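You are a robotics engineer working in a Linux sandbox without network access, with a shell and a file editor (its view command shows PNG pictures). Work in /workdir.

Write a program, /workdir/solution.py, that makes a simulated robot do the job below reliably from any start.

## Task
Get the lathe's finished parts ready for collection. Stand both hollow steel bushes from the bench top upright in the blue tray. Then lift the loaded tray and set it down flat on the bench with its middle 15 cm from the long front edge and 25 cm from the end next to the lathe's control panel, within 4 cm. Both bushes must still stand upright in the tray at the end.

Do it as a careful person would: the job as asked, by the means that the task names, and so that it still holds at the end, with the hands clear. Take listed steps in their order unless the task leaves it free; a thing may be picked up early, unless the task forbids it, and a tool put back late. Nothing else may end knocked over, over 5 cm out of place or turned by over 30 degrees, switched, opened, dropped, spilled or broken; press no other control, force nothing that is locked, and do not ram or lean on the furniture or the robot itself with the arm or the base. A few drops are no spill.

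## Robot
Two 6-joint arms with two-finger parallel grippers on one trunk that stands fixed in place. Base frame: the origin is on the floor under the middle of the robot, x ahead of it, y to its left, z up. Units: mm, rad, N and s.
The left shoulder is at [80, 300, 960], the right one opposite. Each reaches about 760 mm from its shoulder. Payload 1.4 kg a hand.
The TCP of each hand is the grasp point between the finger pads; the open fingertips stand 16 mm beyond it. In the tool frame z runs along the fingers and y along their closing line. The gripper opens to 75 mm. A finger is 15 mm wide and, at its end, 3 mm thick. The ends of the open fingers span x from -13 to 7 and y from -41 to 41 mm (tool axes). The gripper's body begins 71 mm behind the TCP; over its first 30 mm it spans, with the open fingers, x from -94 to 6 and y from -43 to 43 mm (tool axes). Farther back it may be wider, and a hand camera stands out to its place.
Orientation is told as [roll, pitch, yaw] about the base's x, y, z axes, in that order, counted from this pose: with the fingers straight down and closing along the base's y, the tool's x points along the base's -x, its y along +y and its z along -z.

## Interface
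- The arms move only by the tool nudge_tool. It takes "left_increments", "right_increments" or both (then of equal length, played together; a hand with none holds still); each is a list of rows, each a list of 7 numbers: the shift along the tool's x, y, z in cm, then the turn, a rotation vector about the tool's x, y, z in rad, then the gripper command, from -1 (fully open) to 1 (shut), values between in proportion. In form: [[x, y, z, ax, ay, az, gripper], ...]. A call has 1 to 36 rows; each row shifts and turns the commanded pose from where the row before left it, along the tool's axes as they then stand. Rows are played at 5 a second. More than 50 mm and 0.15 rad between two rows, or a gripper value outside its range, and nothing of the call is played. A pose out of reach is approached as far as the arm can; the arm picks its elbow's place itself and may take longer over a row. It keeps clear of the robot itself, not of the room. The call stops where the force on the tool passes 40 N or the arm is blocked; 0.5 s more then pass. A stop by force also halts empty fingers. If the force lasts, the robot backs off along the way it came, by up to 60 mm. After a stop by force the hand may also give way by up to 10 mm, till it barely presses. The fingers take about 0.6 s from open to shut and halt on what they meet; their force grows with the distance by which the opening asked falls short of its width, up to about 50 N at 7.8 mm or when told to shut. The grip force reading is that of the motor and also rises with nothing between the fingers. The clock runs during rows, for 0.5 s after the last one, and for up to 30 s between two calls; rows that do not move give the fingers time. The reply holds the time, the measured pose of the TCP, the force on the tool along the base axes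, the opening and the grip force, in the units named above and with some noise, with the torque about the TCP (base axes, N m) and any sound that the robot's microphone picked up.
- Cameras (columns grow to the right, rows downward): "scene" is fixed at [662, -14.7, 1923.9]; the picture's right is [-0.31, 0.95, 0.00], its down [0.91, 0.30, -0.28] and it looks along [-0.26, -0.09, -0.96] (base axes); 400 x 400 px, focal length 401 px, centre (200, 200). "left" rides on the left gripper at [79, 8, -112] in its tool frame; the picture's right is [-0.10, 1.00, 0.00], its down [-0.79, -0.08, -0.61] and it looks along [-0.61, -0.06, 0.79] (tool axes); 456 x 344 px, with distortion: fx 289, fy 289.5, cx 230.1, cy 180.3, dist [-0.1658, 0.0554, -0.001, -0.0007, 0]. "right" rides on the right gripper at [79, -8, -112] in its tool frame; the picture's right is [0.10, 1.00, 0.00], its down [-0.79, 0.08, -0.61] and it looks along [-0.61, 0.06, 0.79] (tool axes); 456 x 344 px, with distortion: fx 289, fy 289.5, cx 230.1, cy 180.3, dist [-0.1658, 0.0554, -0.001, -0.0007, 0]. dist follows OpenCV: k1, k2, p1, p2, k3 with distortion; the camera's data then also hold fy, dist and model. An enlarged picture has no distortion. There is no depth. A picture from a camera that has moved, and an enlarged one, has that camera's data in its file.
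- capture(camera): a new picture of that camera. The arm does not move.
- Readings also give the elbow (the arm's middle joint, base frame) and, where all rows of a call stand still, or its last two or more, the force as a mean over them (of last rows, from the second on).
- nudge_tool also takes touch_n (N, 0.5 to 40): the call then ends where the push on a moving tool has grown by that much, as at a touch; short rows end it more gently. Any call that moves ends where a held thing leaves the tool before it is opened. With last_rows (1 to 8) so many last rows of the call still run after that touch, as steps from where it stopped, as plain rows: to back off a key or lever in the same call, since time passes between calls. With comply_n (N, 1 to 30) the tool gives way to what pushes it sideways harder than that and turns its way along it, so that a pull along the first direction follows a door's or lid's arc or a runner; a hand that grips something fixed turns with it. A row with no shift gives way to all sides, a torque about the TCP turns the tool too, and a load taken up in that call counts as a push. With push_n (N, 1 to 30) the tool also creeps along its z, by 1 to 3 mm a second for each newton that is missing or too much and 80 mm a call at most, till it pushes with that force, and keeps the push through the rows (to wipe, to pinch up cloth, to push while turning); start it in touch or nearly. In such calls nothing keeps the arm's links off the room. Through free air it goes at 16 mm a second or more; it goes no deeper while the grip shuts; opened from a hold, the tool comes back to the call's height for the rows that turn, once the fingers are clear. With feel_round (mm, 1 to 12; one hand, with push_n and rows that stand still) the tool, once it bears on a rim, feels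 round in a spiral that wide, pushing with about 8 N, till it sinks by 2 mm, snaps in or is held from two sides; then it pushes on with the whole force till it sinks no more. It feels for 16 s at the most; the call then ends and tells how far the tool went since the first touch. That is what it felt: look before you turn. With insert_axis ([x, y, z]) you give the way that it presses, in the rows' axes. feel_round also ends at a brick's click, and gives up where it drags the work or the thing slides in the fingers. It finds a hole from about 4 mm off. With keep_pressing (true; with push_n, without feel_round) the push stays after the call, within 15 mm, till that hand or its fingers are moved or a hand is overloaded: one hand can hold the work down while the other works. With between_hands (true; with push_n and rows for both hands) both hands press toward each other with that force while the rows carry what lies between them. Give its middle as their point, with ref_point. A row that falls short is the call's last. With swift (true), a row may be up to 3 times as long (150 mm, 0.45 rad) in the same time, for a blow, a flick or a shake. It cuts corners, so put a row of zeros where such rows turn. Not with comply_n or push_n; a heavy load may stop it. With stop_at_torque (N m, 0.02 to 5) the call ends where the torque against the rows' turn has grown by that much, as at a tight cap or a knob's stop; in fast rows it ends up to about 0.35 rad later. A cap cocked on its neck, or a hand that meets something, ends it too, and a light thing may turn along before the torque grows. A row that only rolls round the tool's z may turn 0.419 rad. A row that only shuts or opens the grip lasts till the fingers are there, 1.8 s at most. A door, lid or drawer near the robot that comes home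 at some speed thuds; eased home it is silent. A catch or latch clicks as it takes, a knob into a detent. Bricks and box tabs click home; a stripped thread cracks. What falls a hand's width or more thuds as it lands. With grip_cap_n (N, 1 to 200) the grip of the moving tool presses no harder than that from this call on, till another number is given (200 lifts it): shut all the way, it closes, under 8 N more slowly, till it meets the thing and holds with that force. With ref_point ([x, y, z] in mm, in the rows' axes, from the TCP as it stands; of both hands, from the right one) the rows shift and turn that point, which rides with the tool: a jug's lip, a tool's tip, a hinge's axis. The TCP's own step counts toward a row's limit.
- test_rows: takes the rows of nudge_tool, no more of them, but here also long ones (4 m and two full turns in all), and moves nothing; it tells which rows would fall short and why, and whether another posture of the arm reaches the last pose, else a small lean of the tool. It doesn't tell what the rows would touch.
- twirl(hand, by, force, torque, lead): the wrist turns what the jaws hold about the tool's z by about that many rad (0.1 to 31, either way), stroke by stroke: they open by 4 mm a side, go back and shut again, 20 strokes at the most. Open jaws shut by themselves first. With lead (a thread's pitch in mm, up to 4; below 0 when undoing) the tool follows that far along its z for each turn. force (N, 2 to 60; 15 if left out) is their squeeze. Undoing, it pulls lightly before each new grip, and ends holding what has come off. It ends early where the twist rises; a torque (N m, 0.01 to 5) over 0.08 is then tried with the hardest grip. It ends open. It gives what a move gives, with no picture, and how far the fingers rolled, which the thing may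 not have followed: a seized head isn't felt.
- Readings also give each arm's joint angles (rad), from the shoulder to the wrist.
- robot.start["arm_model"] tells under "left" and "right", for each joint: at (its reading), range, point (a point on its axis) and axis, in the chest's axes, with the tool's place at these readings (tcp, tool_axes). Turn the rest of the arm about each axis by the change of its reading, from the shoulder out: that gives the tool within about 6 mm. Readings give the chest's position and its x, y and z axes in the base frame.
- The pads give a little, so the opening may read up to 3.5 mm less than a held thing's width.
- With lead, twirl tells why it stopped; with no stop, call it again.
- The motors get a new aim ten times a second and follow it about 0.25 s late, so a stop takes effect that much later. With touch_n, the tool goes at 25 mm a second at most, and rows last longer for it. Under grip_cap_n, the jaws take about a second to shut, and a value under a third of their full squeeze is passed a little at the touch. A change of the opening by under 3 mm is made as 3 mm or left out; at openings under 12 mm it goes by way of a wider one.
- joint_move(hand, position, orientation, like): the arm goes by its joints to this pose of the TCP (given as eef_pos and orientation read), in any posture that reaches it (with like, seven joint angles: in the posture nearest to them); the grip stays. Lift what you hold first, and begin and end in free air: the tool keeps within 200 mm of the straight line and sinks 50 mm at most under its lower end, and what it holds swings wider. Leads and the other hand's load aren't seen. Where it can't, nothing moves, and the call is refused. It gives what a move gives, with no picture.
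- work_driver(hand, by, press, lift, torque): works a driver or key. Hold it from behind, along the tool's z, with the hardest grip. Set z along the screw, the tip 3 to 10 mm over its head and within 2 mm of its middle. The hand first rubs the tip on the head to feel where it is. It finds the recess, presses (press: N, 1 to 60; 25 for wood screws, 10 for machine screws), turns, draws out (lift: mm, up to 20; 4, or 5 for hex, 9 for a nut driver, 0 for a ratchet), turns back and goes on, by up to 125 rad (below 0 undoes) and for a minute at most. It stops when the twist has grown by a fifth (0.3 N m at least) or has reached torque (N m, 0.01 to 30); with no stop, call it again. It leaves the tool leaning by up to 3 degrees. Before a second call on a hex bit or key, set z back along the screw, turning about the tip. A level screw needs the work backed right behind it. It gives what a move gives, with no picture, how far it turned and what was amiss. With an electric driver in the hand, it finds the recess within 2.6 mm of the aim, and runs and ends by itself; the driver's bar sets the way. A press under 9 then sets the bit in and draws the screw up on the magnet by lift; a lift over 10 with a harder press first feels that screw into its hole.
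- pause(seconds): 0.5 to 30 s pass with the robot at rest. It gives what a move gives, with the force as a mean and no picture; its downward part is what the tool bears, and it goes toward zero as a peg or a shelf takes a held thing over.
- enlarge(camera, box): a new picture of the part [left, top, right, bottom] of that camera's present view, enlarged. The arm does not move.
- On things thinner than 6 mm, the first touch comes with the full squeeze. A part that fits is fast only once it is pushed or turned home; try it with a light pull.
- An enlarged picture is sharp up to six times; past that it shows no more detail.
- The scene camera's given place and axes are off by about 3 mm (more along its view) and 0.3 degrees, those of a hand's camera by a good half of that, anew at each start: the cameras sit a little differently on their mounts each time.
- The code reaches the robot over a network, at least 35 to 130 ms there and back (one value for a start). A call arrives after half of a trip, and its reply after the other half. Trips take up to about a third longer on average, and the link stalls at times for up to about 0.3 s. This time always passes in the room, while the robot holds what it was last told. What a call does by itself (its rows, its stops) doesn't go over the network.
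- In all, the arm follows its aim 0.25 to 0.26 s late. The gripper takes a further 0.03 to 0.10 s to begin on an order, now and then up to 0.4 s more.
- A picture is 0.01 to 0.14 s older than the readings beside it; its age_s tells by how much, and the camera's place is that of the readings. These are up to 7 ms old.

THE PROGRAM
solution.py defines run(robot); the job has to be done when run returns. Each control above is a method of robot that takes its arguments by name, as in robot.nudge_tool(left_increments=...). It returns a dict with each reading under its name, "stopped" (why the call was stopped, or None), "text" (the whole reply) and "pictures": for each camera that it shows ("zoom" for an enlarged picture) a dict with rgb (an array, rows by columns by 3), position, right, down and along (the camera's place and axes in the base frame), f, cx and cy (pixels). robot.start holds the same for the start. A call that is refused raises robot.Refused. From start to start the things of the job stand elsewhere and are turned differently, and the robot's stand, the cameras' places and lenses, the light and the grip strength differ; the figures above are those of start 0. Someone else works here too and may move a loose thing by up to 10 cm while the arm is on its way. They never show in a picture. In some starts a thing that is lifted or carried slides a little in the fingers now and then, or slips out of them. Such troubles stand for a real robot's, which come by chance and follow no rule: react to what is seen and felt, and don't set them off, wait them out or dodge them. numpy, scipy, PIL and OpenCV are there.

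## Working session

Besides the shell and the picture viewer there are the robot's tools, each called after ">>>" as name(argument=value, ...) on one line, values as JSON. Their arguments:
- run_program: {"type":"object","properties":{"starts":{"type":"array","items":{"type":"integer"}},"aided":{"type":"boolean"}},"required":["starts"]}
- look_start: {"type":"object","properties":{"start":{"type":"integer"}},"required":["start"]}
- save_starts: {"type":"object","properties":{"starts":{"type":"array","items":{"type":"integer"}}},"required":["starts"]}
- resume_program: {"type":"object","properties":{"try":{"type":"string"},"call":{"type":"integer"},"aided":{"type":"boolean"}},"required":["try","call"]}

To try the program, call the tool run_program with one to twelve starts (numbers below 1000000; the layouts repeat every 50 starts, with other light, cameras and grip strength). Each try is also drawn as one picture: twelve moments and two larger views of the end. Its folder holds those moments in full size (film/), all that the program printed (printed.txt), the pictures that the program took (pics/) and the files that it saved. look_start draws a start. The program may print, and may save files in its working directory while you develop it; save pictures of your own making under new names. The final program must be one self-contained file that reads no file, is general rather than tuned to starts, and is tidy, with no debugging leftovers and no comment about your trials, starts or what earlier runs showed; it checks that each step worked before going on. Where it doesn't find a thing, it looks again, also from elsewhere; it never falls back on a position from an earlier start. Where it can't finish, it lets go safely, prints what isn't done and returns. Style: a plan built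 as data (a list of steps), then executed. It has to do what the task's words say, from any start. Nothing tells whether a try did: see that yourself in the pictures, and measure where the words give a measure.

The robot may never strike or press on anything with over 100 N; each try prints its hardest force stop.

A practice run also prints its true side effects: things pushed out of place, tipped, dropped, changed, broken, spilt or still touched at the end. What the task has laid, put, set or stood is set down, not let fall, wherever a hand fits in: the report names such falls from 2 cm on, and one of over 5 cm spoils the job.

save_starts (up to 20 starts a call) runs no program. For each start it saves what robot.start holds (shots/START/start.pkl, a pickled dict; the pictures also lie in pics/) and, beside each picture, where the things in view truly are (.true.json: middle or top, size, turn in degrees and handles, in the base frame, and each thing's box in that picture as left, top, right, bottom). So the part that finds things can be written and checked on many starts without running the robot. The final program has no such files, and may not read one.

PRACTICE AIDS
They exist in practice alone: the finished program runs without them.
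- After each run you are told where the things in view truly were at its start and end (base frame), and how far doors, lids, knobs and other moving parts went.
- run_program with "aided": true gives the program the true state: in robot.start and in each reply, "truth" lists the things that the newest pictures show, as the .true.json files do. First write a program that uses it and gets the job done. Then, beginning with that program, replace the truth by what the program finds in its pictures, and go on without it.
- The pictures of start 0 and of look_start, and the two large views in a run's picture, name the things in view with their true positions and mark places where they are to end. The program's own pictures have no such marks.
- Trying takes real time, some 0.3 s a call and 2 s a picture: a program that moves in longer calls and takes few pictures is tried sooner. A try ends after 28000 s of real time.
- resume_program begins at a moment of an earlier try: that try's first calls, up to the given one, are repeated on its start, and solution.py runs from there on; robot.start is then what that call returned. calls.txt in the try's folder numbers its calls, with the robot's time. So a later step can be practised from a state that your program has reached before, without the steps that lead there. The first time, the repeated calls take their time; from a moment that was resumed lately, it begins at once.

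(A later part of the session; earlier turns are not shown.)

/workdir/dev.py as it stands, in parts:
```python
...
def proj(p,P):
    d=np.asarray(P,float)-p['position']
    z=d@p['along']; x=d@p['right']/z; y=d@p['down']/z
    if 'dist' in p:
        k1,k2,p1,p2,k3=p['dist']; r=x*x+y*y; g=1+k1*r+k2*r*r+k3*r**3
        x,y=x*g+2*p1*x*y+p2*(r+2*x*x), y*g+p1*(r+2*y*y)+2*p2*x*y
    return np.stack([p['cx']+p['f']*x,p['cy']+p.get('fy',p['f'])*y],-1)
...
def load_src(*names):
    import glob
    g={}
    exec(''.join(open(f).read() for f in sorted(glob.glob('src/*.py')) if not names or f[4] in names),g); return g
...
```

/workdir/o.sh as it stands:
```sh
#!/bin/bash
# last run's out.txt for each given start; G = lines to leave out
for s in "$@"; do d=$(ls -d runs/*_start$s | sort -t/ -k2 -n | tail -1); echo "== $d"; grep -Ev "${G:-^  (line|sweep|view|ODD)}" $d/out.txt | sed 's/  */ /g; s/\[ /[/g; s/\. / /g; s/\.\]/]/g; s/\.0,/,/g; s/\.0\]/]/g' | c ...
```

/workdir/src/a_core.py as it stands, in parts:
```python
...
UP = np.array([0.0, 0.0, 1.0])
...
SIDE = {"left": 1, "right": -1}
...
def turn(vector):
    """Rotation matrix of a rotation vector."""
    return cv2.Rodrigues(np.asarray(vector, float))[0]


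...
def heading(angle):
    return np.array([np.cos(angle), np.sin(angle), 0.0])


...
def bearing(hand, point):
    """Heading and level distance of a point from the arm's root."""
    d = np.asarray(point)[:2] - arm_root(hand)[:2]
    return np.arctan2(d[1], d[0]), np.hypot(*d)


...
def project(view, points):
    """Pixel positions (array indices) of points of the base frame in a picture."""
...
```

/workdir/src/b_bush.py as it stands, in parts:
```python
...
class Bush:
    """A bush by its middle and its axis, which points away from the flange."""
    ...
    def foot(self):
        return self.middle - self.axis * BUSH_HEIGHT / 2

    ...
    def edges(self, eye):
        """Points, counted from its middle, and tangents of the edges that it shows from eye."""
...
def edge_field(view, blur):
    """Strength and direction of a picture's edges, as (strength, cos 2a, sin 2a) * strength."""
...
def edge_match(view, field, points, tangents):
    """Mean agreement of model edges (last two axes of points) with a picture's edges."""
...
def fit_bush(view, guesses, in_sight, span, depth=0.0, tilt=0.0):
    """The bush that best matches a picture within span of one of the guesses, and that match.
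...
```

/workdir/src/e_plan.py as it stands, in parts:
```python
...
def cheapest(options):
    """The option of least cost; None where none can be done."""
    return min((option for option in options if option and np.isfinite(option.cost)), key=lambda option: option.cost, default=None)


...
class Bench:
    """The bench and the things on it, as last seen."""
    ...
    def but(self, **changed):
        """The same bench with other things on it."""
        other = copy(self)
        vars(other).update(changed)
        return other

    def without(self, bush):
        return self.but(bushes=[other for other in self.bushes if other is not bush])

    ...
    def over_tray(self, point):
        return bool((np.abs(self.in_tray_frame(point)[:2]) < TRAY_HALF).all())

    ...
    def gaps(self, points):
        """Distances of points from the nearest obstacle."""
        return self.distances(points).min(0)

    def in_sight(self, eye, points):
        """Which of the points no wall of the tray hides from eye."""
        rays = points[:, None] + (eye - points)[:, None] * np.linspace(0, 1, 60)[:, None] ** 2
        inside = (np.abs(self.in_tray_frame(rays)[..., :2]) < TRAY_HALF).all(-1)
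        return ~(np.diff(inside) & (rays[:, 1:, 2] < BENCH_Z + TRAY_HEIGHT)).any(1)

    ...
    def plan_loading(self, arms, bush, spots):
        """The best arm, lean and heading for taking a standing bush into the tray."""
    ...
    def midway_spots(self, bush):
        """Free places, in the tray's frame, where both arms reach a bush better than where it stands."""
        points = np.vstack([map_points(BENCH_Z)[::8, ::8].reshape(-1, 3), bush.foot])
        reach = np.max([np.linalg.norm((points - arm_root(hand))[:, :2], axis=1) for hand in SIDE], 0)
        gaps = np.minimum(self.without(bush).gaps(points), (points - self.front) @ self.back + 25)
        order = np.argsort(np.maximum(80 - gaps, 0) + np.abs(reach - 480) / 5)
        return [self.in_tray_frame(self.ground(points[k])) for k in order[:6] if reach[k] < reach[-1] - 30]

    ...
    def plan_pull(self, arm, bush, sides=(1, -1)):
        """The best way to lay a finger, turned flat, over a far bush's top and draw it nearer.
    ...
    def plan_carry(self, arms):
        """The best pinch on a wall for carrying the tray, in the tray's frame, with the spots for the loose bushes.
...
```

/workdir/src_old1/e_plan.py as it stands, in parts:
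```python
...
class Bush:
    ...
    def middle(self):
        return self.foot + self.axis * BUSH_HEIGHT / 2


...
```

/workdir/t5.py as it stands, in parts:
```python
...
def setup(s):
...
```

>>> run_program(starts=[531,581,631,681,543,539], aided=true)

```text
start 531: the program ran to its end; ended at 660 s after 442 calls; force stops 0; side effects: none; picture: runs/048_start531/film.png
truly, at the start (base frame, mm): turned bush middle [411.0, -210.0, 900.0], turned 123.0 degrees; finished parts tray top [504.0, -10.0, 882.0], turned -90.0 degrees; coolant-wet bush middle [812.0, 129.0, 900.0], turned 95.0 degrees; finished parts tray middle [504.0, -10.0, 894.0], turned -90.0 degrees; inspection bench top [740.0, -310.0, 880.0], turned -90.0 degrees; hex key set middle [674.0, -160.0, 894.0], turned -75.0 degrees; parts scale tare button middle [694.0, -445.0, 899.0], slid to -0.0 (shut 0.0, open 2.0)
truly, at the end (base frame, mm): turned bush middle [411.0, -210.0, 900.0], turned 123.0 degrees; finished parts tray top [504.0, -10.0, 882.0], turned -90.0 degrees; coolant-wet bush middle [813.0, 129.0, 900.0], turned 95.0 degrees; finished parts tray middle [504.0, -10.0, 894.0], turned -90.0 degrees; inspection bench top [740.0, -310.0, 880.0], turned -90.0 degrees; steel blank middle [482.0, -830.0, 914.0], turned -90.0 degrees
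truly, parts that move: parts scale tare button slides from 0 (shut) to 2 (open) mm: -0 at the start, -0 to -0 on the way, -0 at the end; comparator plunger slides from 0 (shut) to 7 (open) mm: -0 at the start, -0 to -0 on the way, -0 at the end; calliper sliding jaw slides from 0 (shut) to 150 (open) mm: -0 at the start, -0 to -0 on the way, -0 at the end
Trouble: the bush did not follow the finger
Trouble: the bush did not follow the finger
Trouble: the bush did not follow the finger
Trouble: the bush did not follow the finger
Trouble: the bush did not follow the finger
Trouble: the bush did not follow the finger
Trouble: the bush did not follow the finger
Trouble: the bush did not follow the finger
Trouble: the bush did not follow the finger
Trouble: the bush did not follow the finger
Trouble: the bush did not follow the finger
Trouble: the bush did not follow the finger
Trouble: the bush did not follow the finger
Trouble: the bush did not follow the finger
Trouble: the bush did not follow the finger
Trouble: the bush did not follow the finger
Trouble: the bush did not follow the finger
Trouble: the bush did not follow the finger
Trouble: the bush did not follow the finger
Trouble: the bush did not follow the finger
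Trouble: the bush did not follow the finger
Not done: stand the first bush in the tray; stand the second bush in the tray; lift the loaded tray to its place

start 581: the program ran to its end; ended at 667 s after 445 calls; force stops 0; side effects: none; picture: runs/048_start581/film.png
truly, at the start (base frame, mm): turned bush middle [411.0, -210.0, 900.0], turned 123.0 degrees; finished parts tray top [504.0, -10.0, 882.0], turned -90.0 degrees; coolant-wet bush middle [812.0, 129.0, 900.0], turned 95.0 degrees; finished parts tray middle [504.0, -10.0, 894.0], turned -90.0 degrees; inspection bench top [740.0, -310.0, 880.0], turned -90.0 degrees; hex key set middle [674.0, -160.0, 894.0], turned -75.0 degrees
truly, at the end (base frame, mm): turned bush middle [411.0, -210.0, 900.0], turned 123.0 degrees; finished parts tray top [504.0, -10.0, 882.0], turned -90.0 degrees; coolant-wet bush middle [812.0, 129.0, 900.0], turned 95.0 degrees; finished parts tray middle [504.0, -10.0, 894.0], turned -90.0 degrees; inspection bench top [740.0, -310.0, 880.0], turned -90.0 degrees; steel blank middle [482.0, -830.0, 914.0], turned -90.0 degrees
truly, parts that move: comparator plunger slides from 0 (shut) to 7 (open) mm: -0 at the start, -0 to -0 on the way, -0 at the end; calliper sliding jaw slides from 0 (shut) to 150 (open) mm: -0 at the start, -0 to -0 on the way, -0 at the end
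Trouble: the bush did not follow the finger
Trouble: the bush did not follow the finger
Trouble: the bush did not follow the finger
Trouble: the bush did not follow the finger
Trouble: the bush did not follow the finger
Trouble: the bush did not follow the finger
Trouble: the bush did not follow the finger
Trouble: the bush did not follow the finger
Trouble: a bush is out of reach
Trouble: the bush did not follow the finger
Trouble: the bush did not follow the finger
Trouble: the bush did not follow the finger
Trouble: the bush did not follow the finger
Trouble: the bush did not follow the finger
Trouble: the bush did not follow the finger
Trouble: the bush did not follow the finger
Trouble: the bush did not follow the finger
Trouble: the bush did not follow the finger
Trouble: the bush did not follow the finger
Trouble: the bush did not follow the finger
Trouble: the bush did not follow the finger
Not done: stand the first bush in the tray; stand the second bush in the tray; lift the loaded tray to its place

start 631: the program ran to its end; ended at 686 s after 456 calls; force stops 0; side effects: none; picture: runs/048_start631/film.png
truly, at the start (base frame, mm): turned bush middle [411.0, -210.0, 900.0], turned 123.0 degrees; finished parts tray top [504.0, -10.0, 882.0], turned -90.0 degrees; coolant-wet bush middle [812.0, 129.0, 900.0], turned 95.0 degrees; finished parts tray middle [504.0, -10.0, 894.0], turned -90.0 degrees; inspection bench top [740.0, -310.0, 880.0], turned -90.0 degrees; hex key set middle [674.0, -160.0, 894.0], turned -75.0 degrees
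truly, at the end (base frame, mm): turned bush middle [411.0, -210.0, 900.0], turned 123.0 degrees; finished parts tray top [504.0, -10.0, 882.0], turned -90.0 degrees; coolant-wet bush middle [812.0, 129.0, 900.0], turned 95.0 degrees; finished parts tray middle [504.0, -10.0, 894.0], turned -90.0 degrees; inspection bench top [740.0, -310.0, 880.0], turned -90.0 degrees; steel blank middle [482.0, -830.0, 914.0], turned -90.0 degrees
truly, parts that move: comparator plunger slides from 0 (shut) to 7 (open) mm: -0 at the start, -0 to -0 on the way, -0 at the end; calliper sliding jaw slides from 0 (shut) to 150 (open) mm: -0 at the start, -0 to -0 on the way, -0 at the end
Trouble: the bush did not follow the finger
Trouble: the bush did not follow the finger
Trouble: the bush did not follow the finger
Trouble: the bush did not follow the finger
Trouble: the bush did not follow the finger
Trouble: the bush did not follow the finger
Trouble: the bush did not follow the finger
Trouble: the bush did not follow the finger
Trouble: the bush did not follow the finger
Trouble: the bush did not follow the finger
Trouble: the bush did not follow the finger
Trouble: the bush did not follow the finger
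Trouble: the bush did not follow the finger
Trouble: the bush did not follow the finger
Trouble: the bush did not follow the finger
Trouble: the bush did not follow the finger
Trouble: the bush did not follow the finger
Trouble: the bush did not follow the finger
Trouble: the bush did not follow the finger
Trouble: the bush did not follow the finger
Trouble: the bush did not follow the finger
Not done: stand the first bush in the tray; stand the second bush in the tray; lift the loaded tray to its place

start 681: the program ran to its end; ended at 676 s after 446 calls; force stops 0; side effects: none; picture: runs/048_start681/film.png
truly, at the start (base frame, mm): turned bush middle [411.0, -210.0, 900.0], turned 123.0 degrees; finished parts tray top [504.0, -10.0, 882.0], turned -90.0 degrees; coolant-wet bush middle [812.0, 129.0, 900.0], turned 95.0 degrees; finished parts tray middle [504.0, -10.0, 894.0], turned -90.0 degrees; inspection bench top [740.0, -310.0, 880.0], turned -90.0 degrees; hex key set middle [674.0, -160.0, 894.0], turned -75.0 degrees; parts scale tare button middle [694.0, -445.0, 899.0], slid to -0.0 (shut 0.0, open 2.0)
truly, at the end (base frame, mm): turned bush middle [411.0, -210.0, 900.0], turned 123.0 degrees; finished parts tray top [504.0, -10.0, 882.0], turned -90.0 degrees; coolant-wet bush middle [813.0, 129.0, 900.0], turned 95.0 degrees; finished parts tray middle [504.0, -10.0, 894.0], turned -90.0 degrees; inspection bench top [740.0, -310.0, 880.0], turned -90.0 degrees; steel blank middle [482.0, -830.0, 914.0], turned -90.0 degrees
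truly, parts that move: parts scale tare button slides from 0 (shut) to 2 (open) mm: -0 at the start, -0 to -0 on the way, -0 at the end; comparator plunger slides from 0 (shut) to 7 (open) mm: -0 at the start, -0 to -0 on the way, -0 at the end; calliper sliding jaw slides from 0 (shut) to 150 (open) mm: -0 at the start, -0 to -0 on the way, -0 at the end
Trouble: the bush did not follow the finger
Trouble: the bush did not follow the finger
Trouble: the bush did not follow the finger
Trouble: the bush did not follow the finger
Trouble: the bush did not follow the finger
Trouble: the bush did not follow the finger
Trouble: the bush did not follow the finger
Trouble: the bush did not follow the finger
Trouble: the bush did not follow the finger
Trouble: the bush did not follow the finger
Trouble: the bush did not follow the finger
Trouble: the bush did not follow the finger
Trouble: the bush did not follow the finger
Trouble: the bush did not follow the finger
Trouble: the bush did not follow the finger
Trouble: the bush did not follow the finger
Trouble: the bush did not follow the finger
Trouble: the bush did not follow the finger
Trouble: the bush did not follow the finger
Trouble: the bush did not follow the finger
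Trouble: the bush did not follow the finger
Not done: stand the first bush in the tray; stand the second bush in the tray; lift the loaded tray to its place

start 543: the program ran to its end; ended at 463 s after 345 calls; force stops 0; side effects: none; picture: runs/048_start543/film.png
truly, at the start (base frame, mm): turned bush middle [558.0, -225.0, 900.0], turned 107.0 degrees; finished parts tray top [584.0, -10.0, 882.0], turned -90.0 degrees; coolant-wet bush middle [824.0, 163.0, 900.0], turned -162.0 degrees; finished parts tray middle [584.0, -10.0, 894.0], turned -90.0 degrees; inspection bench top [840.0, -310.0, 880.0], turned -90.0 degrees; hex key set middle [754.0, -160.0, 894.0], turned -75.0 degrees; marker pen middle [754.0, -30.0, 889.0], turned -20.0 degrees
truly, at the end (base frame, mm): turned bush middle [658.0, 309.0, 904.0], turned 137.0 degrees; finished parts tray top [625.0, 254.0, 882.0], turned -85.0 degrees; coolant-wet bush middle [586.0, 309.0, 904.0], turned -144.0 degrees; finished parts tray middle [625.0, 254.0, 894.0], turned -85.0 degrees; inspection bench top [840.0, -310.0, 880.0], turned -90.0 degrees
truly, parts that move: comparator plunger slides from 0 (shut) to 7 (open) mm: -0 at the start, -0 to -0 on the way, -0 at the end; calliper sliding jaw slides from 0 (shut) to 150 (open) mm: -0 at the start, -0 to -0 on the way, -0 at the end; parts scale tare button slides from 0 (shut) to 2 (open) mm: -0 at the start, -0 to -0 on the way, -0 at the end
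Trouble: the bush is no longer where it was
Done.

start 539: the program ran to its end; ended at 476 s after 343 calls; force stops 0; side effects: done tray was dragged, not carried; picture: runs/048_start539/film.png
truly, at the start (base frame, mm): turned bush middle [834.0, -219.0, 900.0], turned 57.0 degrees; finished parts tray top [614.0, -107.0, 882.0], turned -45.0 degrees; coolant-wet bush middle [701.0, 225.0, 900.0], turned 40.0 degrees; finished parts tray middle [614.0, -107.0, 894.0], turned -45.0 degrees; inspection bench top [1025.0, -120.0, 880.0], turned -45.0 degrees
truly, at the end (base frame, mm): turned bush middle [736.0, -237.0, 900.0], turned 46.0 degrees; finished parts tray top [649.0, -109.0, 882.0], turned -47.0 degrees; coolant-wet bush middle [579.0, -90.0, 904.0], turned -12.0 degrees; finished parts tray middle [649.0, -109.0, 894.0], turned -47.0 degrees; inspection bench top [1025.0, -120.0, 880.0], turned -45.0 degrees
truly, parts that move: comparator plunger slides from 0 (shut) to 7 (open) mm: -0 at the start, -0 to -0 on the way, -0 at the end; parts scale tare button slides from 0 (shut) to 2 (open) mm: -0 at the start, -0 to -0 on the way, -0 at the end; calliper sliding jaw slides from 0 (shut) to 150 (open) mm: -0 at the start, -0 to -0 on the way, -0 at the end
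Trouble: the bush is no longer where it was
Trouble: the bush is no longer where it was
Trouble: the bush is no longer where it was
Trouble: the fingers do not hold the bush, or not that alone
Trouble: a bush is out of reach
Trouble: a bush is out of reach
Trouble: a bush is out of reach
Trouble: a bush is out of reach
Trouble: a bush is out of reach
Trouble: a bush is out of reach
Trouble: a bush is out of reach
Trouble: a bush is out of reach
Trouble: a bush is out of reach
Trouble: a bush is out of reach
Trouble: a bush is out of reach
Trouble: a bush is out of reach
Trouble: a bush is out of reach
Trouble: a bush is out of reach
Trouble: a bush is out of reach
Trouble: a bush is out of reach
Trouble: a bush is out of reach
Not done: stand the second bush in the tray; lift the loaded tray to its place
```

```bash
cd /workdir && G='^  (line|sweep|view|ODD|learn|sight|SHOT|front|end|held|PEEK|grip)' ./o.sh 539 | cut -c1-135 | awk '!/STEP/' | head -90
```

```text
== runs/048_start539
 tray [617 -110.9 880 ] 135.0 match 1.00 share 1.00 T=[614, -107, 894] y-45.0 t0 z[880, 908]
 bush [837.5 -222.2 900 ] 0.62 T=[834, -219, 900] y57.0 t0 z[880, 920]
 bush [702.4 221.5 900 ] 0.53 T=[701, 225, 900] y40.0 t0 z[880, 920]
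 goal [486.1 122.5 880 ]
 tray [617.1 -110.9 880 ] 135.0 match 1.00 share 1.00 T=[614, -107, 894] y-45.0 t0 z[880, 908]
 bush [837.6 -222.2 900 ] 0.63 T=[834, -219, 900] y57.0 t0 z[880, 920]
 bush [702.2 221.5 900 ] 0.51 T=[701, 225, 900] y40.0 t0 z[880, 920]
PLAN [('left', array([702.2, 221.5, 900 ]), 'cost 12.2 lean 52')] | carry 43.2 right [0 83.5 22.3]
PULL r 782 cost 19.3 beyond 20 lean 84 [-22.3 -16 -0 ] open 30 [0.1 1.4 0.6 -0.3 1.8 1.6]
 pulled [-12.5 -7.4 0 ] 0.63
 tray [617 -110.9 880 ] 135.0 match 1.00 share 1.00 T=[614, -107, 894] y-45.0 t0 z[880, 908]
 bush [825.1 -229.5 900 ] 0.62 T=[822, -226, 900] y62.0 t0 z[880, 920]
 bush [702.5 221.4 900 ] 0.51 T=[701, 225, 900] y40.0 t0 z[880, 920]
PLAN [('left', array([702.5, 221.4, 900 ]), 'cost 12.2 lean 52')] | carry 43.2 right [0 83.5 22.3]
PULL r 768 cost 9.6 beyond 21 lean 78 [-25.9 -18.3 -0 ] open 0 [0.1 1.3 0.6 -0.2 1.7 1.6]
 pulled [-1.9 -1.4 0 ] 0.64
 tray [617.1 -110.9 880 ] 135.0 match 1.00 share 1.00 T=[614, -107, 894] y-45.0 t0 z[880, 908]
 bush [823.2 -230.9 900 ] 0.64 T=[820, -228, 900] y60.0 t0 z[880, 920]
 bush [702.2 221.5 900 ] 0.51 T=[701, 225, 900] y40.0 t0 z[880, 920]
PLAN [('left', array([702.2, 221.5, 900 ]), 'cost 12.2 lean 52')] | carry 43.2 right [0 83.5 22.3]
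PULL r 766 cost 2.8 beyond 21 lean 72 [-57.9 -15.7 -0 ] open 0 [0.1 1.3 0.6 -0.1 1.7 1.6]
 pulled [-4.2 -0.2 0 ] 0.63
 tray [617.1 -110.8 880 ] 135.0 match 1.00 share 1.00 T=[614, -107, 894] y-45.0 t0 z[880, 908]
 bush [819 -231.1 900 ] 0.64 T=[816, -228, 900] y63.0 t0 z[880, 920]
 bush [702.2 221.5 900 ] 0.52 T=[701, 225, 900] y40.0 t0 z[880, 920]
PLAN [('left', array([702.2, 221.5, 900 ]), 'cost 12.1 lean 52')] | carry 43.2 right [0 83.5 22.3]
PULL r 762 cost 2.2 beyond 21 lean 72 [-57.9 -15.7 -0 ] open 0 [0.1 1.3 0.6 -0.1 1.7 1.6]
 pulled [-3.9 -0.1 0 ] 0.64
 tray [615.1 -109.4 880 ] 135.0 match 1.00 share 1.00 T=[612, -106, 894] y-46.0 t0 z[880, 908]
 bush [815 -231.4 900 ] 0.64 T=[812, -228, 900] y64.0 t0 z[880, 920]
 bush [702.2 221.5 900 ] 0.51 T=[701, 225, 900] y40.0 t0 z[880, 920]
PLAN [('left', array([702.2, 221.5, 900 ]), 'cost 11.9 lean 52')] | carry 43.3 right [0 83.5 22.3]
PULL r 758 cost -2.4 beyond 24 lean 70 [-57.9 -15.7 -0 ] open 0 [0.1 1.3 0.6 -0 1.7 1.6]
 pulled [-15.2 -1.1 0 ] 0.65
 tray [615.1 -109.4 880 ] 135.0 match 1.00 share 0.99 T=[612, -106, 894] y-46.0 t0 z[880, 908]
 bush [799.9 -232.6 900 ] 0.64 T=[797, -229, 900] y65.0 t0 z[880, 920]
 bush [702.2 221.5 900 ] 0.51 T=[701, 225, 900] y40.0 t0 z[880, 920]
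PLAN [('left', array([702.2, 221.5, 900 ]), 'cost 11.9 lean 52')] | carry 43.3 right [0 83.5 22.3]
PULL r 743 cost -2.4 beyond 24 lean 70 [-57.9 -15.7 -0 ] open 0 [0 1.2 0.7 0 1.5 1.5]
 pulled [-9.2 -6.9 0 ] 0.12
 tray [615 -109.3 880 ] 135.0 match 1.00 share 1.00 T=[612, -106, 894] y-46.0 t0 z[880, 908]
 bush [765.5 -239.6 900 ] 0.65 T=[762, -236, 900] y62.0 t0 z[880, 920]
 bush [702.2 221.5 900 ] 0.51 T=[701, 225, 900] y40.0 t0 z[880, 920]
PLAN [('left', array([702.2, 221.5, 900 ]), 'cost 11.9 lean 52')] | carry 43.3 right [0 83.5 22.3]
PULL r 708 cost -11.6 beyond 24 lean 60 [-59.8 5.3 -0 ] open 0 [0.1 1 0.9 0.1 1.7 1.6]
 pulled [2.1 4.4 0 ] 0.11
 tray [615 -109.4 880 ] 135.0 match 1.00 share 1.00 T=[612, -106, 894] y-46.0 t0 z[880, 908]
 bush [743.4 -239.2 900 ] 0.65 T=[740, -236, 900] y63.0 t0 z[880, 920]
 bush [702.2 221.5 900 ] 0.51 T=[701, 225, 900] y40.0 t0 z[880, 920]
PLAN [('left', array([702.2, 221.5, 900 ]), 'cost 11.9 lean 52')] | carry 43.3 right [0 83.5 22.3]
PULL r 686 cost -6.0 beyond 24 lean 58 [-44.8 -4 -0 ] open 0 [0 1 1.1 0.1 1.5 1.5]
 pulled [1.2 -1.4 0 ] 0.10
 tray [615 -109.4 880 ] 135.0 match 1.00 share 1.00 T=[612, -106, 894] y-46.0 t0 z[880, 908]
 bush [719.5 -240.8 900 ] 0.69 T=[716, -237, 900] y64.0 t0 z[880, 920]
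 bush [702.2 221.5 900 ] 0.52 T=[701, 225, 900] y40.0 t0 z[880, 920]
PLAN [('right', array([719.5, -240.8, 900 ]), 'cost 28.1 lean 55'), ('left', array([702.2, 221.5, 900 ]), 'cost 11.9 lean 52')] | carry
 tray [615.1 -110.3 880 ] 135.0 match 0.82 share 0.80 T=[612, -106, 894] y-46.0 t0 z[880, 908]
 wanted [539.6 -85.3 904 ] miss [-3.8 3.6 -2.9]
 tray [615 -109.4 880 ] 135.0 match 0.96 share 1.00 T=[612, -106, 894] y-46.0 t0 z[880, 908]
 bush [547.1 -90.5 904 ] 0.68 T=[545, -87, 904] y-12.0 t0 z[884, 924]
 bush [719.5 -240.8 900 ] 0.68 T=[716, -237, 900] y64.0 t0 z[880, 920]
PLAN [('right', array([719.5, -240.8, 900 ]), 'cost 28.2 lean 55')] | carry 36.0 right [-3 83.5 22.8]
TROUBLE the bush is no longer where it was
 tray [615.1 -109.4 880 ] 135.0 match 0.96 share 0.99 T=[612, -106, 894] y-46.0 t0 z[880, 908]
 bush [547.1 -90.5 904 ] 0.68 T=[545, -87, 904] y-12.0 t0 z[884, 924]
 bush [719.5 -240.8 900 ] 0.68 T=[716, -237, 900] y64.0 t0 z[880, 920]
PLAN [('right', array([719.5, -240.8, 900 ]), 'cost 38.3 lean 55')] | carry 36.1 right [-3 83.5 22.8]
TROUBLE the bush is no longer where it was
 tray [615.1 -109.4 880 ] 135.0 match 0.96 share 1.00 T=[612, -106, 894] y-46.0 t0 z[880, 908]
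 bush [547.1 -90.5 904 ] 0.67 T=[545, -87, 904] y-12.0 t0 z[884, 924]
 bush [719.5 -240.8 900 ] 0.68 T=[716, -237, 900] y64.0 t0 z[880, 920]
PLAN [('right', array([719.5, -240.8, 900 ]), 'cost 47.4 lean 55')] | carry 36.0 right [-3 83.5 22.8]
PULL r 662 cost -0.9 beyond 24 lean 56 [-29 -7.8 -0 ] open 0 [0 0.9 1.2 0.1 1.5 1.5]
 pulled [4 1.5 0 ] 0.10
 tray [615 -109.3 880 ] 135.0 match 0.96 share 0.99 T=[612, -106, 894] y-46.0 t0 z[880, 908]
 bush [699 -242 900] 0.67 T=[696, -238, 900] y64.0 t0 z[880, 920]
 bush [547.1 -90.5 904 ] 0.68 T=[545, -87, 904] y-12.0 t0 z[884, 924]
PLAN [('right', array([699., -242., 900]), 'cost 159.0 lean 52')] | carry 36.1 right [-3 83.5 22.8]
TROUBLE the bush is no longer where it was
 tray [615 -109.3 880 ] 135.0 match 0.96 share 0.98 T=[612, -106, 894] y-46.0 t0 z[880, 908]
 bush [698.8 -241.9 900 ] 0.67 T=[696, -238, 900] y64.0 t0 z[880, 920]
 bush [547.1 -90.5 904 ] 0.68 T=[545, -87, 904] y-12.0 t0 z[884, 924]
PLAN [('right', array([698.8, -241.9, 900 ]), 'cost 161.2 lean 50')] | carry 36.1 right [-3 83.5 22.8]
TROUBLE the fingers do not hold the bush, or not that alone
 tray [653.3 -112.2 880 ] 135.0 match 0.96 share 1.00 T=[649, -109, 894] y-47.0 t0 z[880, 908]
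 bush [738.9 -240.1 900 ] 0.65 T=[736, -237, 900] y46.0 t0 z[880, 920]
 bush [581.5 -93.6 904 ] 0.65 T=[579, -90, 904] y-12.0 t0 z[884, 924]
PLAN [] | carry 44.9 right [123.5 -19.2 22.3]
TROUBLE a bush is out of reach
```

```bash
cd /workdir && for s in 531 631 543; do echo == $s;  grep -E 'PULL|learn|SHOT|pulled' runs/048_start$s/out.txt | sed 's/  */ /g; s/\[ /[/g' | cut -c1-120 | head -14 | awk 'NR>2 && (NR<8 || NR>9)'; done
```

```text
== 531
 learn left [-21. -8.5 26.4] [2.8 -2.3 -0. ]
PULL r 775 cost 155.5 beyond -10 lean 82 [-15.6 3.6 -0. ] open 30 [0.2 1.4 0.6 -0.3 1.3 -1.6]
 SHOT tip [810.1 134.2 935.2] F [6.6, -1.7, 0.1] T=[812.0, 129.0, 900.0] y95.0 t0 z[880.0, 920.0]
 SHOT tip [793.4 138.4 919.3] F [-0.2, 0.6, -0.6] T=[812.0, 129.0, 900.0] y95.0 t0 z[880.0, 920.0]
 pulled [0. 0. 0.] 0.67
 learn left [-18.9 -9.9 24.6] [-0.1 -0.9 -0. ]
PULL r 775 cost 132.6 beyond -7 lean 82 [-15.6 3.6 -0. ] open 30 [0.2 1.4 0.6 -0.3 1.8 1.6]
 SHOT tip [807.5 118.4 938.8] F [1.1, -0.2, 0.0] T=[812.0, 129.0, 900.0] y95.0 t0 z[880.0, 920.0]
 SHOT tip [790.9 121.8 919.8] F [8.7, -1.9, -2.0] T=[812.0, 129.0, 900.0] y95.0 t0 z[880.0, 920.0]
 pulled [0. -0.1 0. ] 0.67
== 631
 learn left [-18.4 -14.1 29. ] [3.5 -0. -0. ]
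PULL r 772 cost 108.5 beyond -6 lean 78 [-15.6 3.7 -0. ] open 0 [0.2 1.4 0.6 -0.2 1.3 -1.6]
 SHOT tip [809.9 135.4 918.4] F [4.1, -0.5, 0.6] T=[812.0, 129.0, 900.0] y95.0 t0 z[880.0, 920.0]
 SHOT tip [796.5 138.7 923.1] F [6.9, -1.8, 0.2] T=[812.0, 129.0, 900.0] y95.0 t0 z[880.0, 920.0]
 pulled [0. 0. 0.] 0.74
 learn left [-20.1 -8.8 21.9] [-0.2 -0.7 -0. ]
PULL r 772 cost 112.1 beyond -6 lean 80 [-15.6 3.7 -0. ] open 0 [0.2 1.4 0.6 -0.2 1.8 1.6]
 SHOT tip [805.1 115.9 915.5] F [-4.6, 0.3, 2.9] T=[812.0, 129.0, 900.0] y95.0 t0 z[880.0, 920.0]
 SHOT tip [791.1 119.6 919.2] F [7.4, -1.0, 0.6] T=[812.0, 129.0, 900.0] y95.0 t0 z[880.0, 920.0]
 pulled [0. 0. 0.] 0.75
== 543
 learn left [-10.3 4.5 15.6] [1.6 0.5 0. ]
PULL r 780 cost 94.5 beyond -1 lean 84 [-15.8 2.7 -0. ] open 30 [0.2 1.4 0.6 -0.3 1.3 -1.6]
 SHOT tip [831.1 174.6 940.8] F [-0.8, 0.3, 3.2] T=[825.0, 163.0, 900.0] y-162.0 t0 z[880.0, 920.0]
 SHOT tip [815.3 178.1 940.5] F [7.9, -1.8, -1.2] T=[821.0, 164.0, 903.0] y-161.0 t10 z[879.0, 928.0]
 pulled [-4.2 1.2 0. ] 0.70
 learn left [-9.8 1.2 16.4] [-0.4 0.2 0. ]
PULL r 776 cost 75.7 beyond 2 lean 82 [-15.8 2.7 -0. ] open 30 [0.2 1.4 0.6 -0.3 1.8 1.6]
 SHOT tip [825. 158.2 941.8] F [-12.1, 2.5, 5.1] T=[822.0, 164.0, 900.0] y-161.0 t0 z[880.0, 920.0]
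 SHOT tip [811.7 159.1 942.4] F [8.3, -0.7, -0.3] T=[817.0, 163.0, 903.0] y-161.0 t11 z[879.0, 927.0]
 pulled [-1.4 -0.5 0. ] 0.69
```

```bash
cd /workdir && grep -n -E 'TROUBLE|sight bush|view|PLAN|learn' runs/048_start539/out.txt | sed 's/  */ /g; s/\[ /[/g' | cut -c1-110 | awk '/cost 28.2/{f=1} f' | head -48; cat pv.py
```

```text
326:PLAN [('right', array([719.5, -240.8, 900. ]), 'cost 28.2 lean 55')] | carry 36.0 right [-3. 83.5 22.8]
328: view 37
329: sight bush [3.8 21.3 29.3] [-1.4 -3.4 0. ] 0.21 T=[716.0, -237.0, 900.0] y64.0 t0 z[880.0, 920.0]
330:TROUBLE the bush is no longer where it was
338:PLAN [('right', array([719.5, -240.8, 900. ]), 'cost 38.3 lean 55')] | carry 36.1 right [-3. 83.5 22.8]
340: view 38
341: sight bush [-15.6 22.1 32.1] [-1.1 -1.4 0. ] 0.21 T=[716.0, -237.0, 900.0] y64.0 t0 z[880.0, 920.0]
342:TROUBLE the bush is no longer where it was
350:PLAN [('right', array([719.5, -240.8, 900. ]), 'cost 47.4 lean 55')] | carry 36.0 right [-3. 83.5 22.8]
352: view 39
353: sight bush [-4.9 6.4 11.8] [-1.7 -2.3 0. ] 0.52 T=[716.0, -237.0, 900.0] y64.0 t0 z[880.0, 920.0]
354: learn right [5.4 -7.7 -11.2] [0.8 0.9 0. ]
357: view 40
358: sight bush [-1. 1.4 0.1] [-0.9 -1.4 0. ] 0.56 T=[716.0, -237.0, 900.0] y64.0 t0 z[880.0, 920.0]
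359: learn right [6.8 -9.6 -10.8] [1.2 1.4 -0. ]
361: view 41
362: sight bush [-0.2 0.5 -0.7] [-0.3 -0.6 0. ] 0.51 T=[716.0, -237.0, 900.0] y64.0 t0 z[880.0, 920.0]
363: learn right [7.2 -10.3 -10. ] [1.3 1.6 -0. ]
377:PLAN [('right', array([699., -242., 900.]), 'cost 159.0 lean 52')] | carry 36.1 right [-3. 83.5 22.8]
379: view 42
380: sight bush [6.2 -1.5 7.4] [-2.3 -3.7 0. ] 0.29 T=[696.0, -238.0, 900.0] y64.0 t0 z[880.0, 920.0]
381: learn right [-4.2 0.8 -5.6] [1.1 1.4 0. ]
383: view 43
384: sight bush [-9.3 2.8 2.3] [-0.6 -4.9 0. ] 0.37 T=[696.0, -238.0, 900.0] y64.0 t0 z[880.0, 920.0]
385: learn right [6.6 -3.5 -6.7] [1.5 3.3 -0. ]
388: view 44
389: sight bush [13.7 -4.2 1.6] [0. 3.1 0. ] 0.58 T=[696.0, -238.0, 900.0] y64.0 t0 z[880.0, 920.0]
390:TROUBLE the bush is no longer where it was
398:PLAN [('right', array([698.8, -241.9, 900. ]), 'cost 161.2 lean 50')] | carry 36.1 right [-3. 83.5 22.8]
400: view 45
401: sight bush [1.9 1.6 9.8] [-2.3 -3.7 0. ] 0.36 T=[696.0, -238.0, 900.0] y64.0 t0 z[880.0, 920.0]
402: learn right [-0.4 -2.6 -8.2] [1.1 1.4 0. ]
404: view 46
405: sight bush [-6.3 1.3 1. ] [-1.7 -5.1 0. ] 0.35 T=[696.0, -238.0, 900.0] y64.0 t0 z[880.0, 920.0]
406: learn right [7.8 -5.5 -7.9] [2. 3.4 -0. ]
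409: view 47
410: sight bush [2.5 0.1 4.4] [2.6 2.6 -0. ] 0.42 T=[696.0, -238.0, 900.0] y64.0 t0 z[880.0, 920.0]
411: learn right [4.9 -4.8 -12.9] [0.8 2.4 -0. ]
416:TROUBLE the fingers do not hold the bush, or not that alone
424:PLAN [] | carry 44.9 right [123.5 -19.2 22.3]
425:TROUBLE a bush is out of reach
430:PLAN [] | carry 44.9 right [123.5 -19.1 22.3]
431:TROUBLE a bush is out of reach
436:PLAN [] | carry 44.9 right [123.5 -19.2 22.3]
437:TROUBLE a bush is out of reach
442:PLAN [] | carry 44.9 right [123.5 -19.2 22.3]
443:TROUBLE a bush is out of reach
448:PLAN [] | carry 44.8 right [123.5 -19.1 22.3]
import pickle,numpy as np,cv2,re,sys
d='runs/'+sys.argv[1]
L=open(d+'/out.txt').read().split('\n'); ids=[int(L[i-1].split()[1]) for i,l in enumerate(L) if l.startswith('  X press')]
ims=[cv2.resize(pickle.load(open(d+'/view%02d.pkl'%i,'rb'))[2]['rgb'],(342,258)) for i in ids]
while len(ims)<8: ims.append(np.zeros((258,342,3),np.uint8))
im=np.vstack([np.hstack(ims[:4]),np.hstack(ims[4:8])])
cv2.imwrite('v.png',np.clip((im/255.)**0.6*255,0,255).astype(np.uint8)[...,::-1])
```

```bash
cd /workdir && python3 - <<'EOF'
import pickle,numpy as np,cv2
d='runs/048_start539'
ims=[cv2.resize(pickle.load(open(d+'/view%02d.pkl'%i,'rb'))[2]['rgb'],(342,258)) for i in (37,38,42,44,45,47)]
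im=np.vstack([np.hstack(ims[:3]),np.hstack(ims[3:6])])
import glob
f=sorted(glob.glob(d+'/pics/*scene*.png'))
sc=cv2.imread(f[-30])[...,::-1]
sc=cv2.resize(sc[100:330,60:290],(516,516))
im=np.hstack([im,sc])
cv2.imwrite('v.png',np.clip((im/255.)**0.7*255,0,255).astype(np.uint8)[...,::-1])
EOF
```

```text
(no output)
```

View /workdir/v.png

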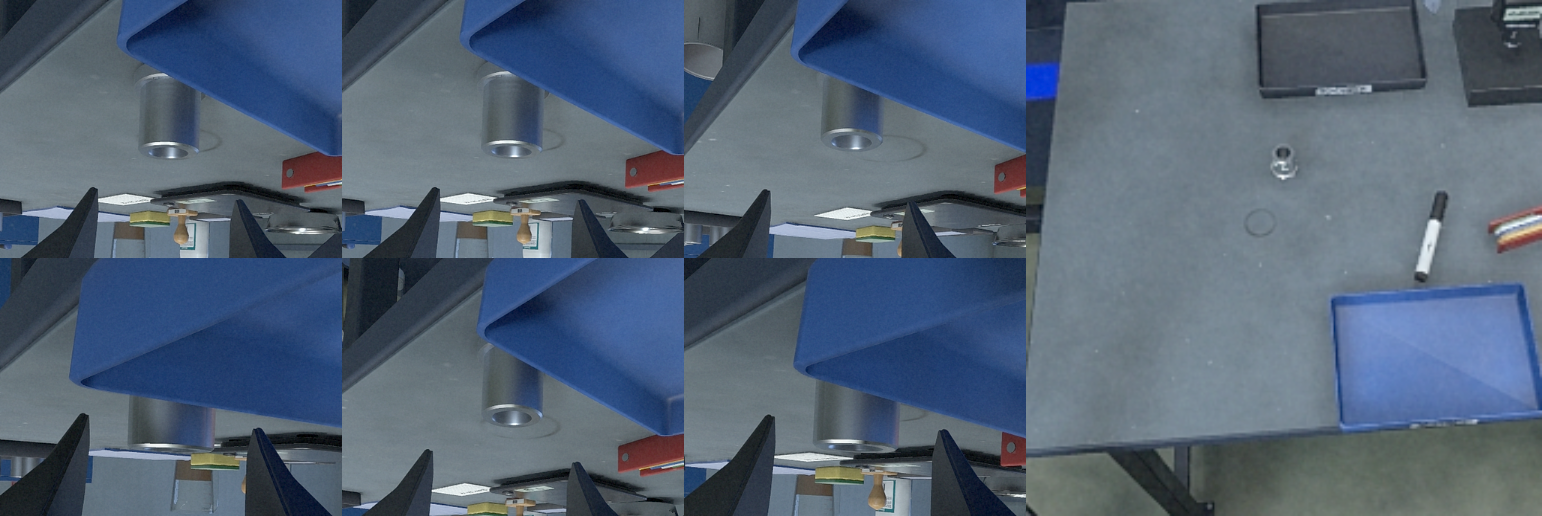

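```bash
cd /workdir && cat > t20.py <<'EOF'
from dev import *
import pickle,cv2,sys
G=load_src(); G['note']=lambda *a:None; globals().update(G); np.set_printoptions(precision=1,suppress=True,linewidth=150)
d='runs/048_start539'
b=Bench(); b.tray=np.array([615.,-109.4,880]); b.tray_axes=turn(UP*np.radians(134))
ims=[]
for i in (37,38):
    hand,pose,v,T,w=pickle.load(open(d+'/view%02d.pkl'%i,'rb'))
    g=Bush(np.array([719.5,-240.8,900.]))
    s,m=fit_bush(v,[g],b.in_sight,30,30,0.08); print(s.middle-g.middle,m)
    g2=Bush(g.middle+[-3,4,11])
    s2,m=fit_bush(v,[g2],b.in_sight,6,6,0.08); print(s2.middle-g.middle,m)
    s3,m=fit_bush(v,[g2],lambda e,p:np.ones(len(p),bool),6,6,0.08); print(s3.middle-g.middle,m)
    im=cv2.resize(v['rgb'],None,fx=1.5,fy=1.5)
    for x,c in ((s,(255,0,0)),(s2,(0,255,0)),(g,(255,255,0))):
        P,_=x.edges(v['position']); sh=b.in_sight(v['position'],x.middle+P)
        for q,k in zip(project(v,x.middle+P),sh): cv2.circle(im,tuple(int(a*1.5+.5) for a in q),1,c if k else (0,0,0),-1)
    ims.append(im)
    if i==37:
        f=edge_field(v,max(0.3*v['f']/np.linalg.norm(v['position']-g.middle),0.7)); F=cv2.resize(np.dstack([(f[...,0]*255).astype(np.uint8)]*3),None,fx=1.5,fy=1.5)
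cv2.imwrite('v.png',np.hstack([ims[0],F])[...,::-1])
EOF
python3 t20.py
```

```text
[ 3.8 21.4 29.3] 0.21348784105437568
[-4.1  0.8 11.5] 0.255587091022846
[-4.1  0.8 11.5] 0.2446799231096736
[ 1.6 14.  33.7] 0.22482988596784564
[-0.5  0.7 10.8] 0.24873963849069816
[-0.5  0.7 10.8] 0.23537245898988382
```

View /workdir/v.png

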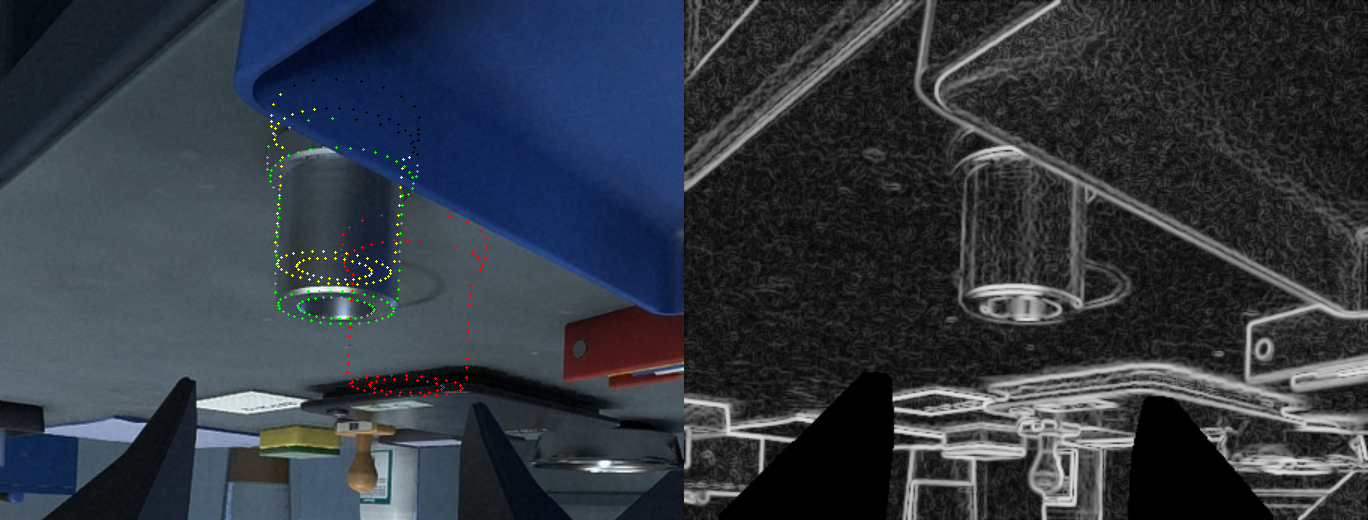

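```bash
cd /workdir && cat > t21.py <<'EOF'
from dev import *
import pickle,cv2,sys
G=load_src(); G['note']=lambda *a:None; globals().update(G); np.set_printoptions(precision=2,suppress=True,linewidth=150)
d='runs/048_start539'
b=Bench(); b.tray=np.array([615.,-109.4,880]); b.tray_axes=turn(UP*np.radians(134))
hand,pose,v,T,w=pickle.load(open(d+'/view37.pkl','rb'))
g=Bush(np.array([719.5,-240.8,900.]))
print(v['position'],np.linalg.norm(v['position']-g.middle),v['f'],v['rgb'].shape)
ims=[]
for off in ([-3,4,11],[3,2,9],[-9,2,13]):
  for tilt in (0.08,0.2):
    x,m=fit_bush(v,[Bush(g.middle+off)],b.in_sight,6,6,tilt); print(x.middle-g.middle,x.axis,m)
x,m=fit_bush(v,[Bush(g.middle+[-3,4,11])],b.in_sight,6,6,0.08)
f=edge_field(v,max(0.3*v['f']/np.linalg.norm(v['position']-g.middle),0.7))
P,Tn=x.edges(v['position']); sh=b.in_sight(v['position'],x.middle+P)
sc=np.array([edge_match(v,f,(x.middle+p)[None],t[None]) for p,t in zip(P,Tn)]); print(len(P),sh.sum(),sc[sh].mean())
k=5
for src in (v['rgb'],np.dstack([(f[...,0]*255).astype(np.uint8)]*3)):
    im=cv2.resize(src,None,fx=k,fy=k,interpolation=cv2.INTER_CUBIC)
    for q,s in zip(project(v,x.middle+P),sc): cv2.circle(im,tuple(int((a+.5)*k) for a in q),3,(0,255,0) if s>0.4 else (255,255,0) if s>0.15 else (255,0,0),-1)
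    ims.append(im[70*k:230*k,165*k:295*k])
cv2.imwrite('v.png',np.hstack(ims)[...,::-1])
EOF
python3 t21.py
```

```text
[ 522.3 -231.7  973.3] 210.57905878790513 485.6 (347, 456, 3)
[-4.1   0.82 11.53] [-0.05  0.03  1.  ] 0.255587091022846
[-2.39  0.76 10.94] [-0.11  0.02  0.99] 0.2716584170630456
[-4.59  0.81 11.61] [-0.05  0.03  1.  ] 0.2580278852325275
[-2.14  0.72 10.93] [-0.11  0.02  0.99] 0.2729454258440544
[-4.62  0.88 11.64] [-0.05  0.03  1.  ] 0.2591947963407867
[-0.22  0.69 10.81] [-0.06  0.05  1.  ] 0.2623282475779093
124 119 0.27524158375282826
```

View /workdir/v.png

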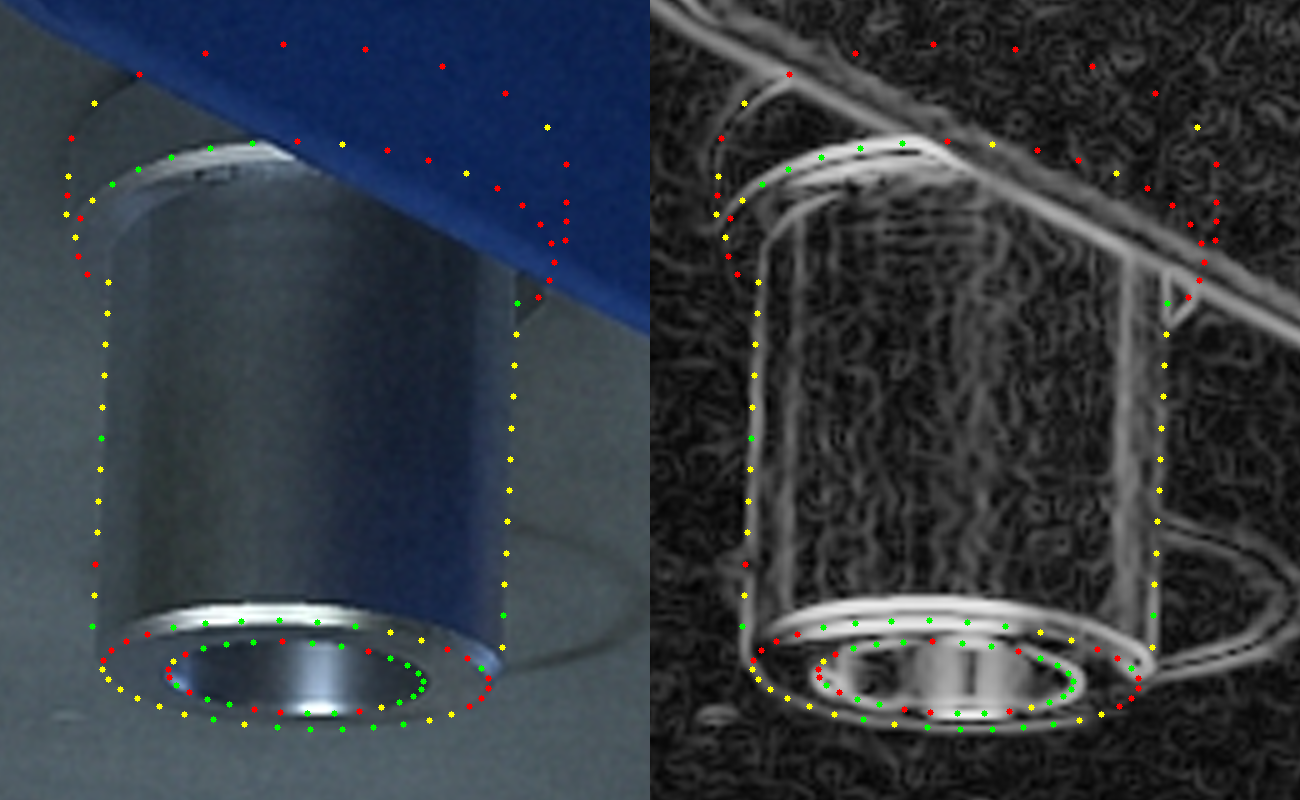

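```bash
cd /workdir && nproc && cat dev.py | head -30 && cat > t22.py <<'EOF'
# offline: sequences of pulls on disturbed layouts; final grip cost / dead ends
import os; os.environ['OMP_NUM_THREADS']=os.environ['OPENBLAS_NUM_THREADS']='1'
from t5 import *
import multiprocessing as mp, pickle
cv2.setNumThreads(1)
FAR=[4,8,13,16,20,21,23,24,26,29,30,32,33,38,39,41,43]
def scen(k):
    rng=np.random.default_rng(k); s=FAR[k%len(FAR)] if k<85 else k%50
    arms,b=setup(s)
    for _ in range(200):
        if k<len(FAR): break
        c=b.but(bushes=[Bush(x.middle.copy()) for x in b.bushes]); d=heading(rng.uniform(0,6.3))*rng.uniform(40,100); w=rng.integers(3)
        if w==2: c.tray=b.tray+d
        else: c.bushes[w].middle+=d
        if (c.tray-c.front)@c.back>70 and all(c.without(x).gaps(x.foot[None])[0]>32 and not c.over_tray(x.middle) and (x.middle-c.front)@c.back>35 and min(bearing(h,x.middle)[1] for h in SIDE)<770 for x in c.bushes): b=c; break
    out=[]
    try: c=b.plan_carry(arms)
    except Trouble: return k,s,[('nocarry',0,0,0)]
    for x in b.bushes:
        for n in range(16):
            m=b.plan_loading(arms,x,c.spots)
            q=None if m and m.cost<14 else cheapest(b.plan_pull(a,x) for a in arms)
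            if not q: break
            L=np.linalg.norm(q.stroke); d=0.65*q.stroke/L-0.35*heading(bearing(q.arm.hand,x.middle)[0])
            x.middle=x.middle+d/np.linalg.norm(d)*L*rng.uniform(.3,.65)
        relay=not m and cheapest([b.plan_loading(arms,x,b.midway_spots(x))])
        out.append((m.cost if m else -relay.cost if relay else 999,n,min(bearing(h,x.middle)[1] for h in SIDE),b.without(x).gaps(x.foot[None])[0]))
    return k,s,out
if __name__=='__main__':
    ks=range(int(sys.argv[1])) if len(sys.argv)==2 else map(int,sys.argv[1:])
    with mp.Pool(os.cpu_count()) as P: R=P.map(scen,ks,1)
    pickle.dump(R,open('/tmp/t22.pkl','wb'))
    C=np.array([abs(o[0]) if o[0]!='nocarry' else 9999 for r in R for o in r[2]])
    print('n',len(R),'>30',(C>30).sum(),'>60',(C>60).sum(),'dead',(C>=999).sum(),'pulls',sum(o[1] for r in R for o in r[2]))
    for k,s,out in R:
        for o in out:
            if o[0]=='nocarry' or abs(o[0])>30 or o[0]<0 or o[1]>11: print(k,s,o[0] if o[0]=='nocarry' else 'c%.0f n%d r%.0f g%.0f'%o,end='; ')
EOF
time timeout 570 python3 t22.py 135
```

```text
2
import pickle,json,numpy as np,cv2
from PIL import Image,ImageDraw
def start(s): return pickle.load(open(f'shots/{s}/start.pkl','rb'))
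def truth(s):
    d={}
    for c in ('scene','left','right'):
        for a in json.load(open(f'shots/{s}/pics/000_{c}.true.json'))['things']:
            if a['name']=='finished parts tray' and 'top' in a: continue
            d.setdefault(a['name'],a)
    return d
def proj(p,P):
    d=np.asarray(P,float)-p['position']
    z=d@p['along']; x=d@p['right']/z; y=d@p['down']/z
    if 'dist' in p:
        k1,k2,p1,p2,k3=p['dist']; r=x*x+y*y; g=1+k1*r+k2*r*r+k3*r**3
        x,y=x*g+2*p1*x*y+p2*(r+2*x*x), y*g+p1*(r+2*y*y)+2*p2*x*y
    return np.stack([p['cx']+p['f']*x,p['cy']+p.get('fy',p['f'])*y],-1)
def ortho(p,z,x0,x1,y0,y1,res):
    X,Y=np.meshgrid(np.arange(x1,x0,-res),np.arange(y1,y0,-res),indexing='ij')
    uv=proj(p,np.stack([X,Y,np.full(X.shape,z)],-1)).astype(np.float32)-0.5
    return cv2.remap(p['rgb'],uv[...,0],uv[...,1],cv2.INTER_CUBIC)
def sheet(ims,out,n):
    h=max(i.shape[0] for i in ims); w=max(i.shape[1] for i in ims)
    M=np.zeros((h*((len(ims)+n-1)//n),w*n,3),np.uint8)
    for k,i in enumerate(ims): M[h*(k//n):h*(k//n)+i.shape[0],w*(k%n):w*(k%n)+i.shape[1]]=i
    Image.fromarray(M).save(out)
def log(run): return pickle.load(open(f'runs/{run}/log.pkl','rb'))
def gam(i,g=0.7): return (255*(i/255.)**g).astype(np.uint8)
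def load_src(*names):
    import glob
n 135 >30 4 >60 4 dead 4 pulls 269
14 39 c999 n6 r730 g66; 32 41 c-3 n4 r615 g99; 65 39 c999 n3 r698 g65; 82 39 c999 n1 r681 g51; 89 39 c999 n0 r682 g40; 
real	4m15.562s
user	8m18.410s
sys	0m1.879s
```

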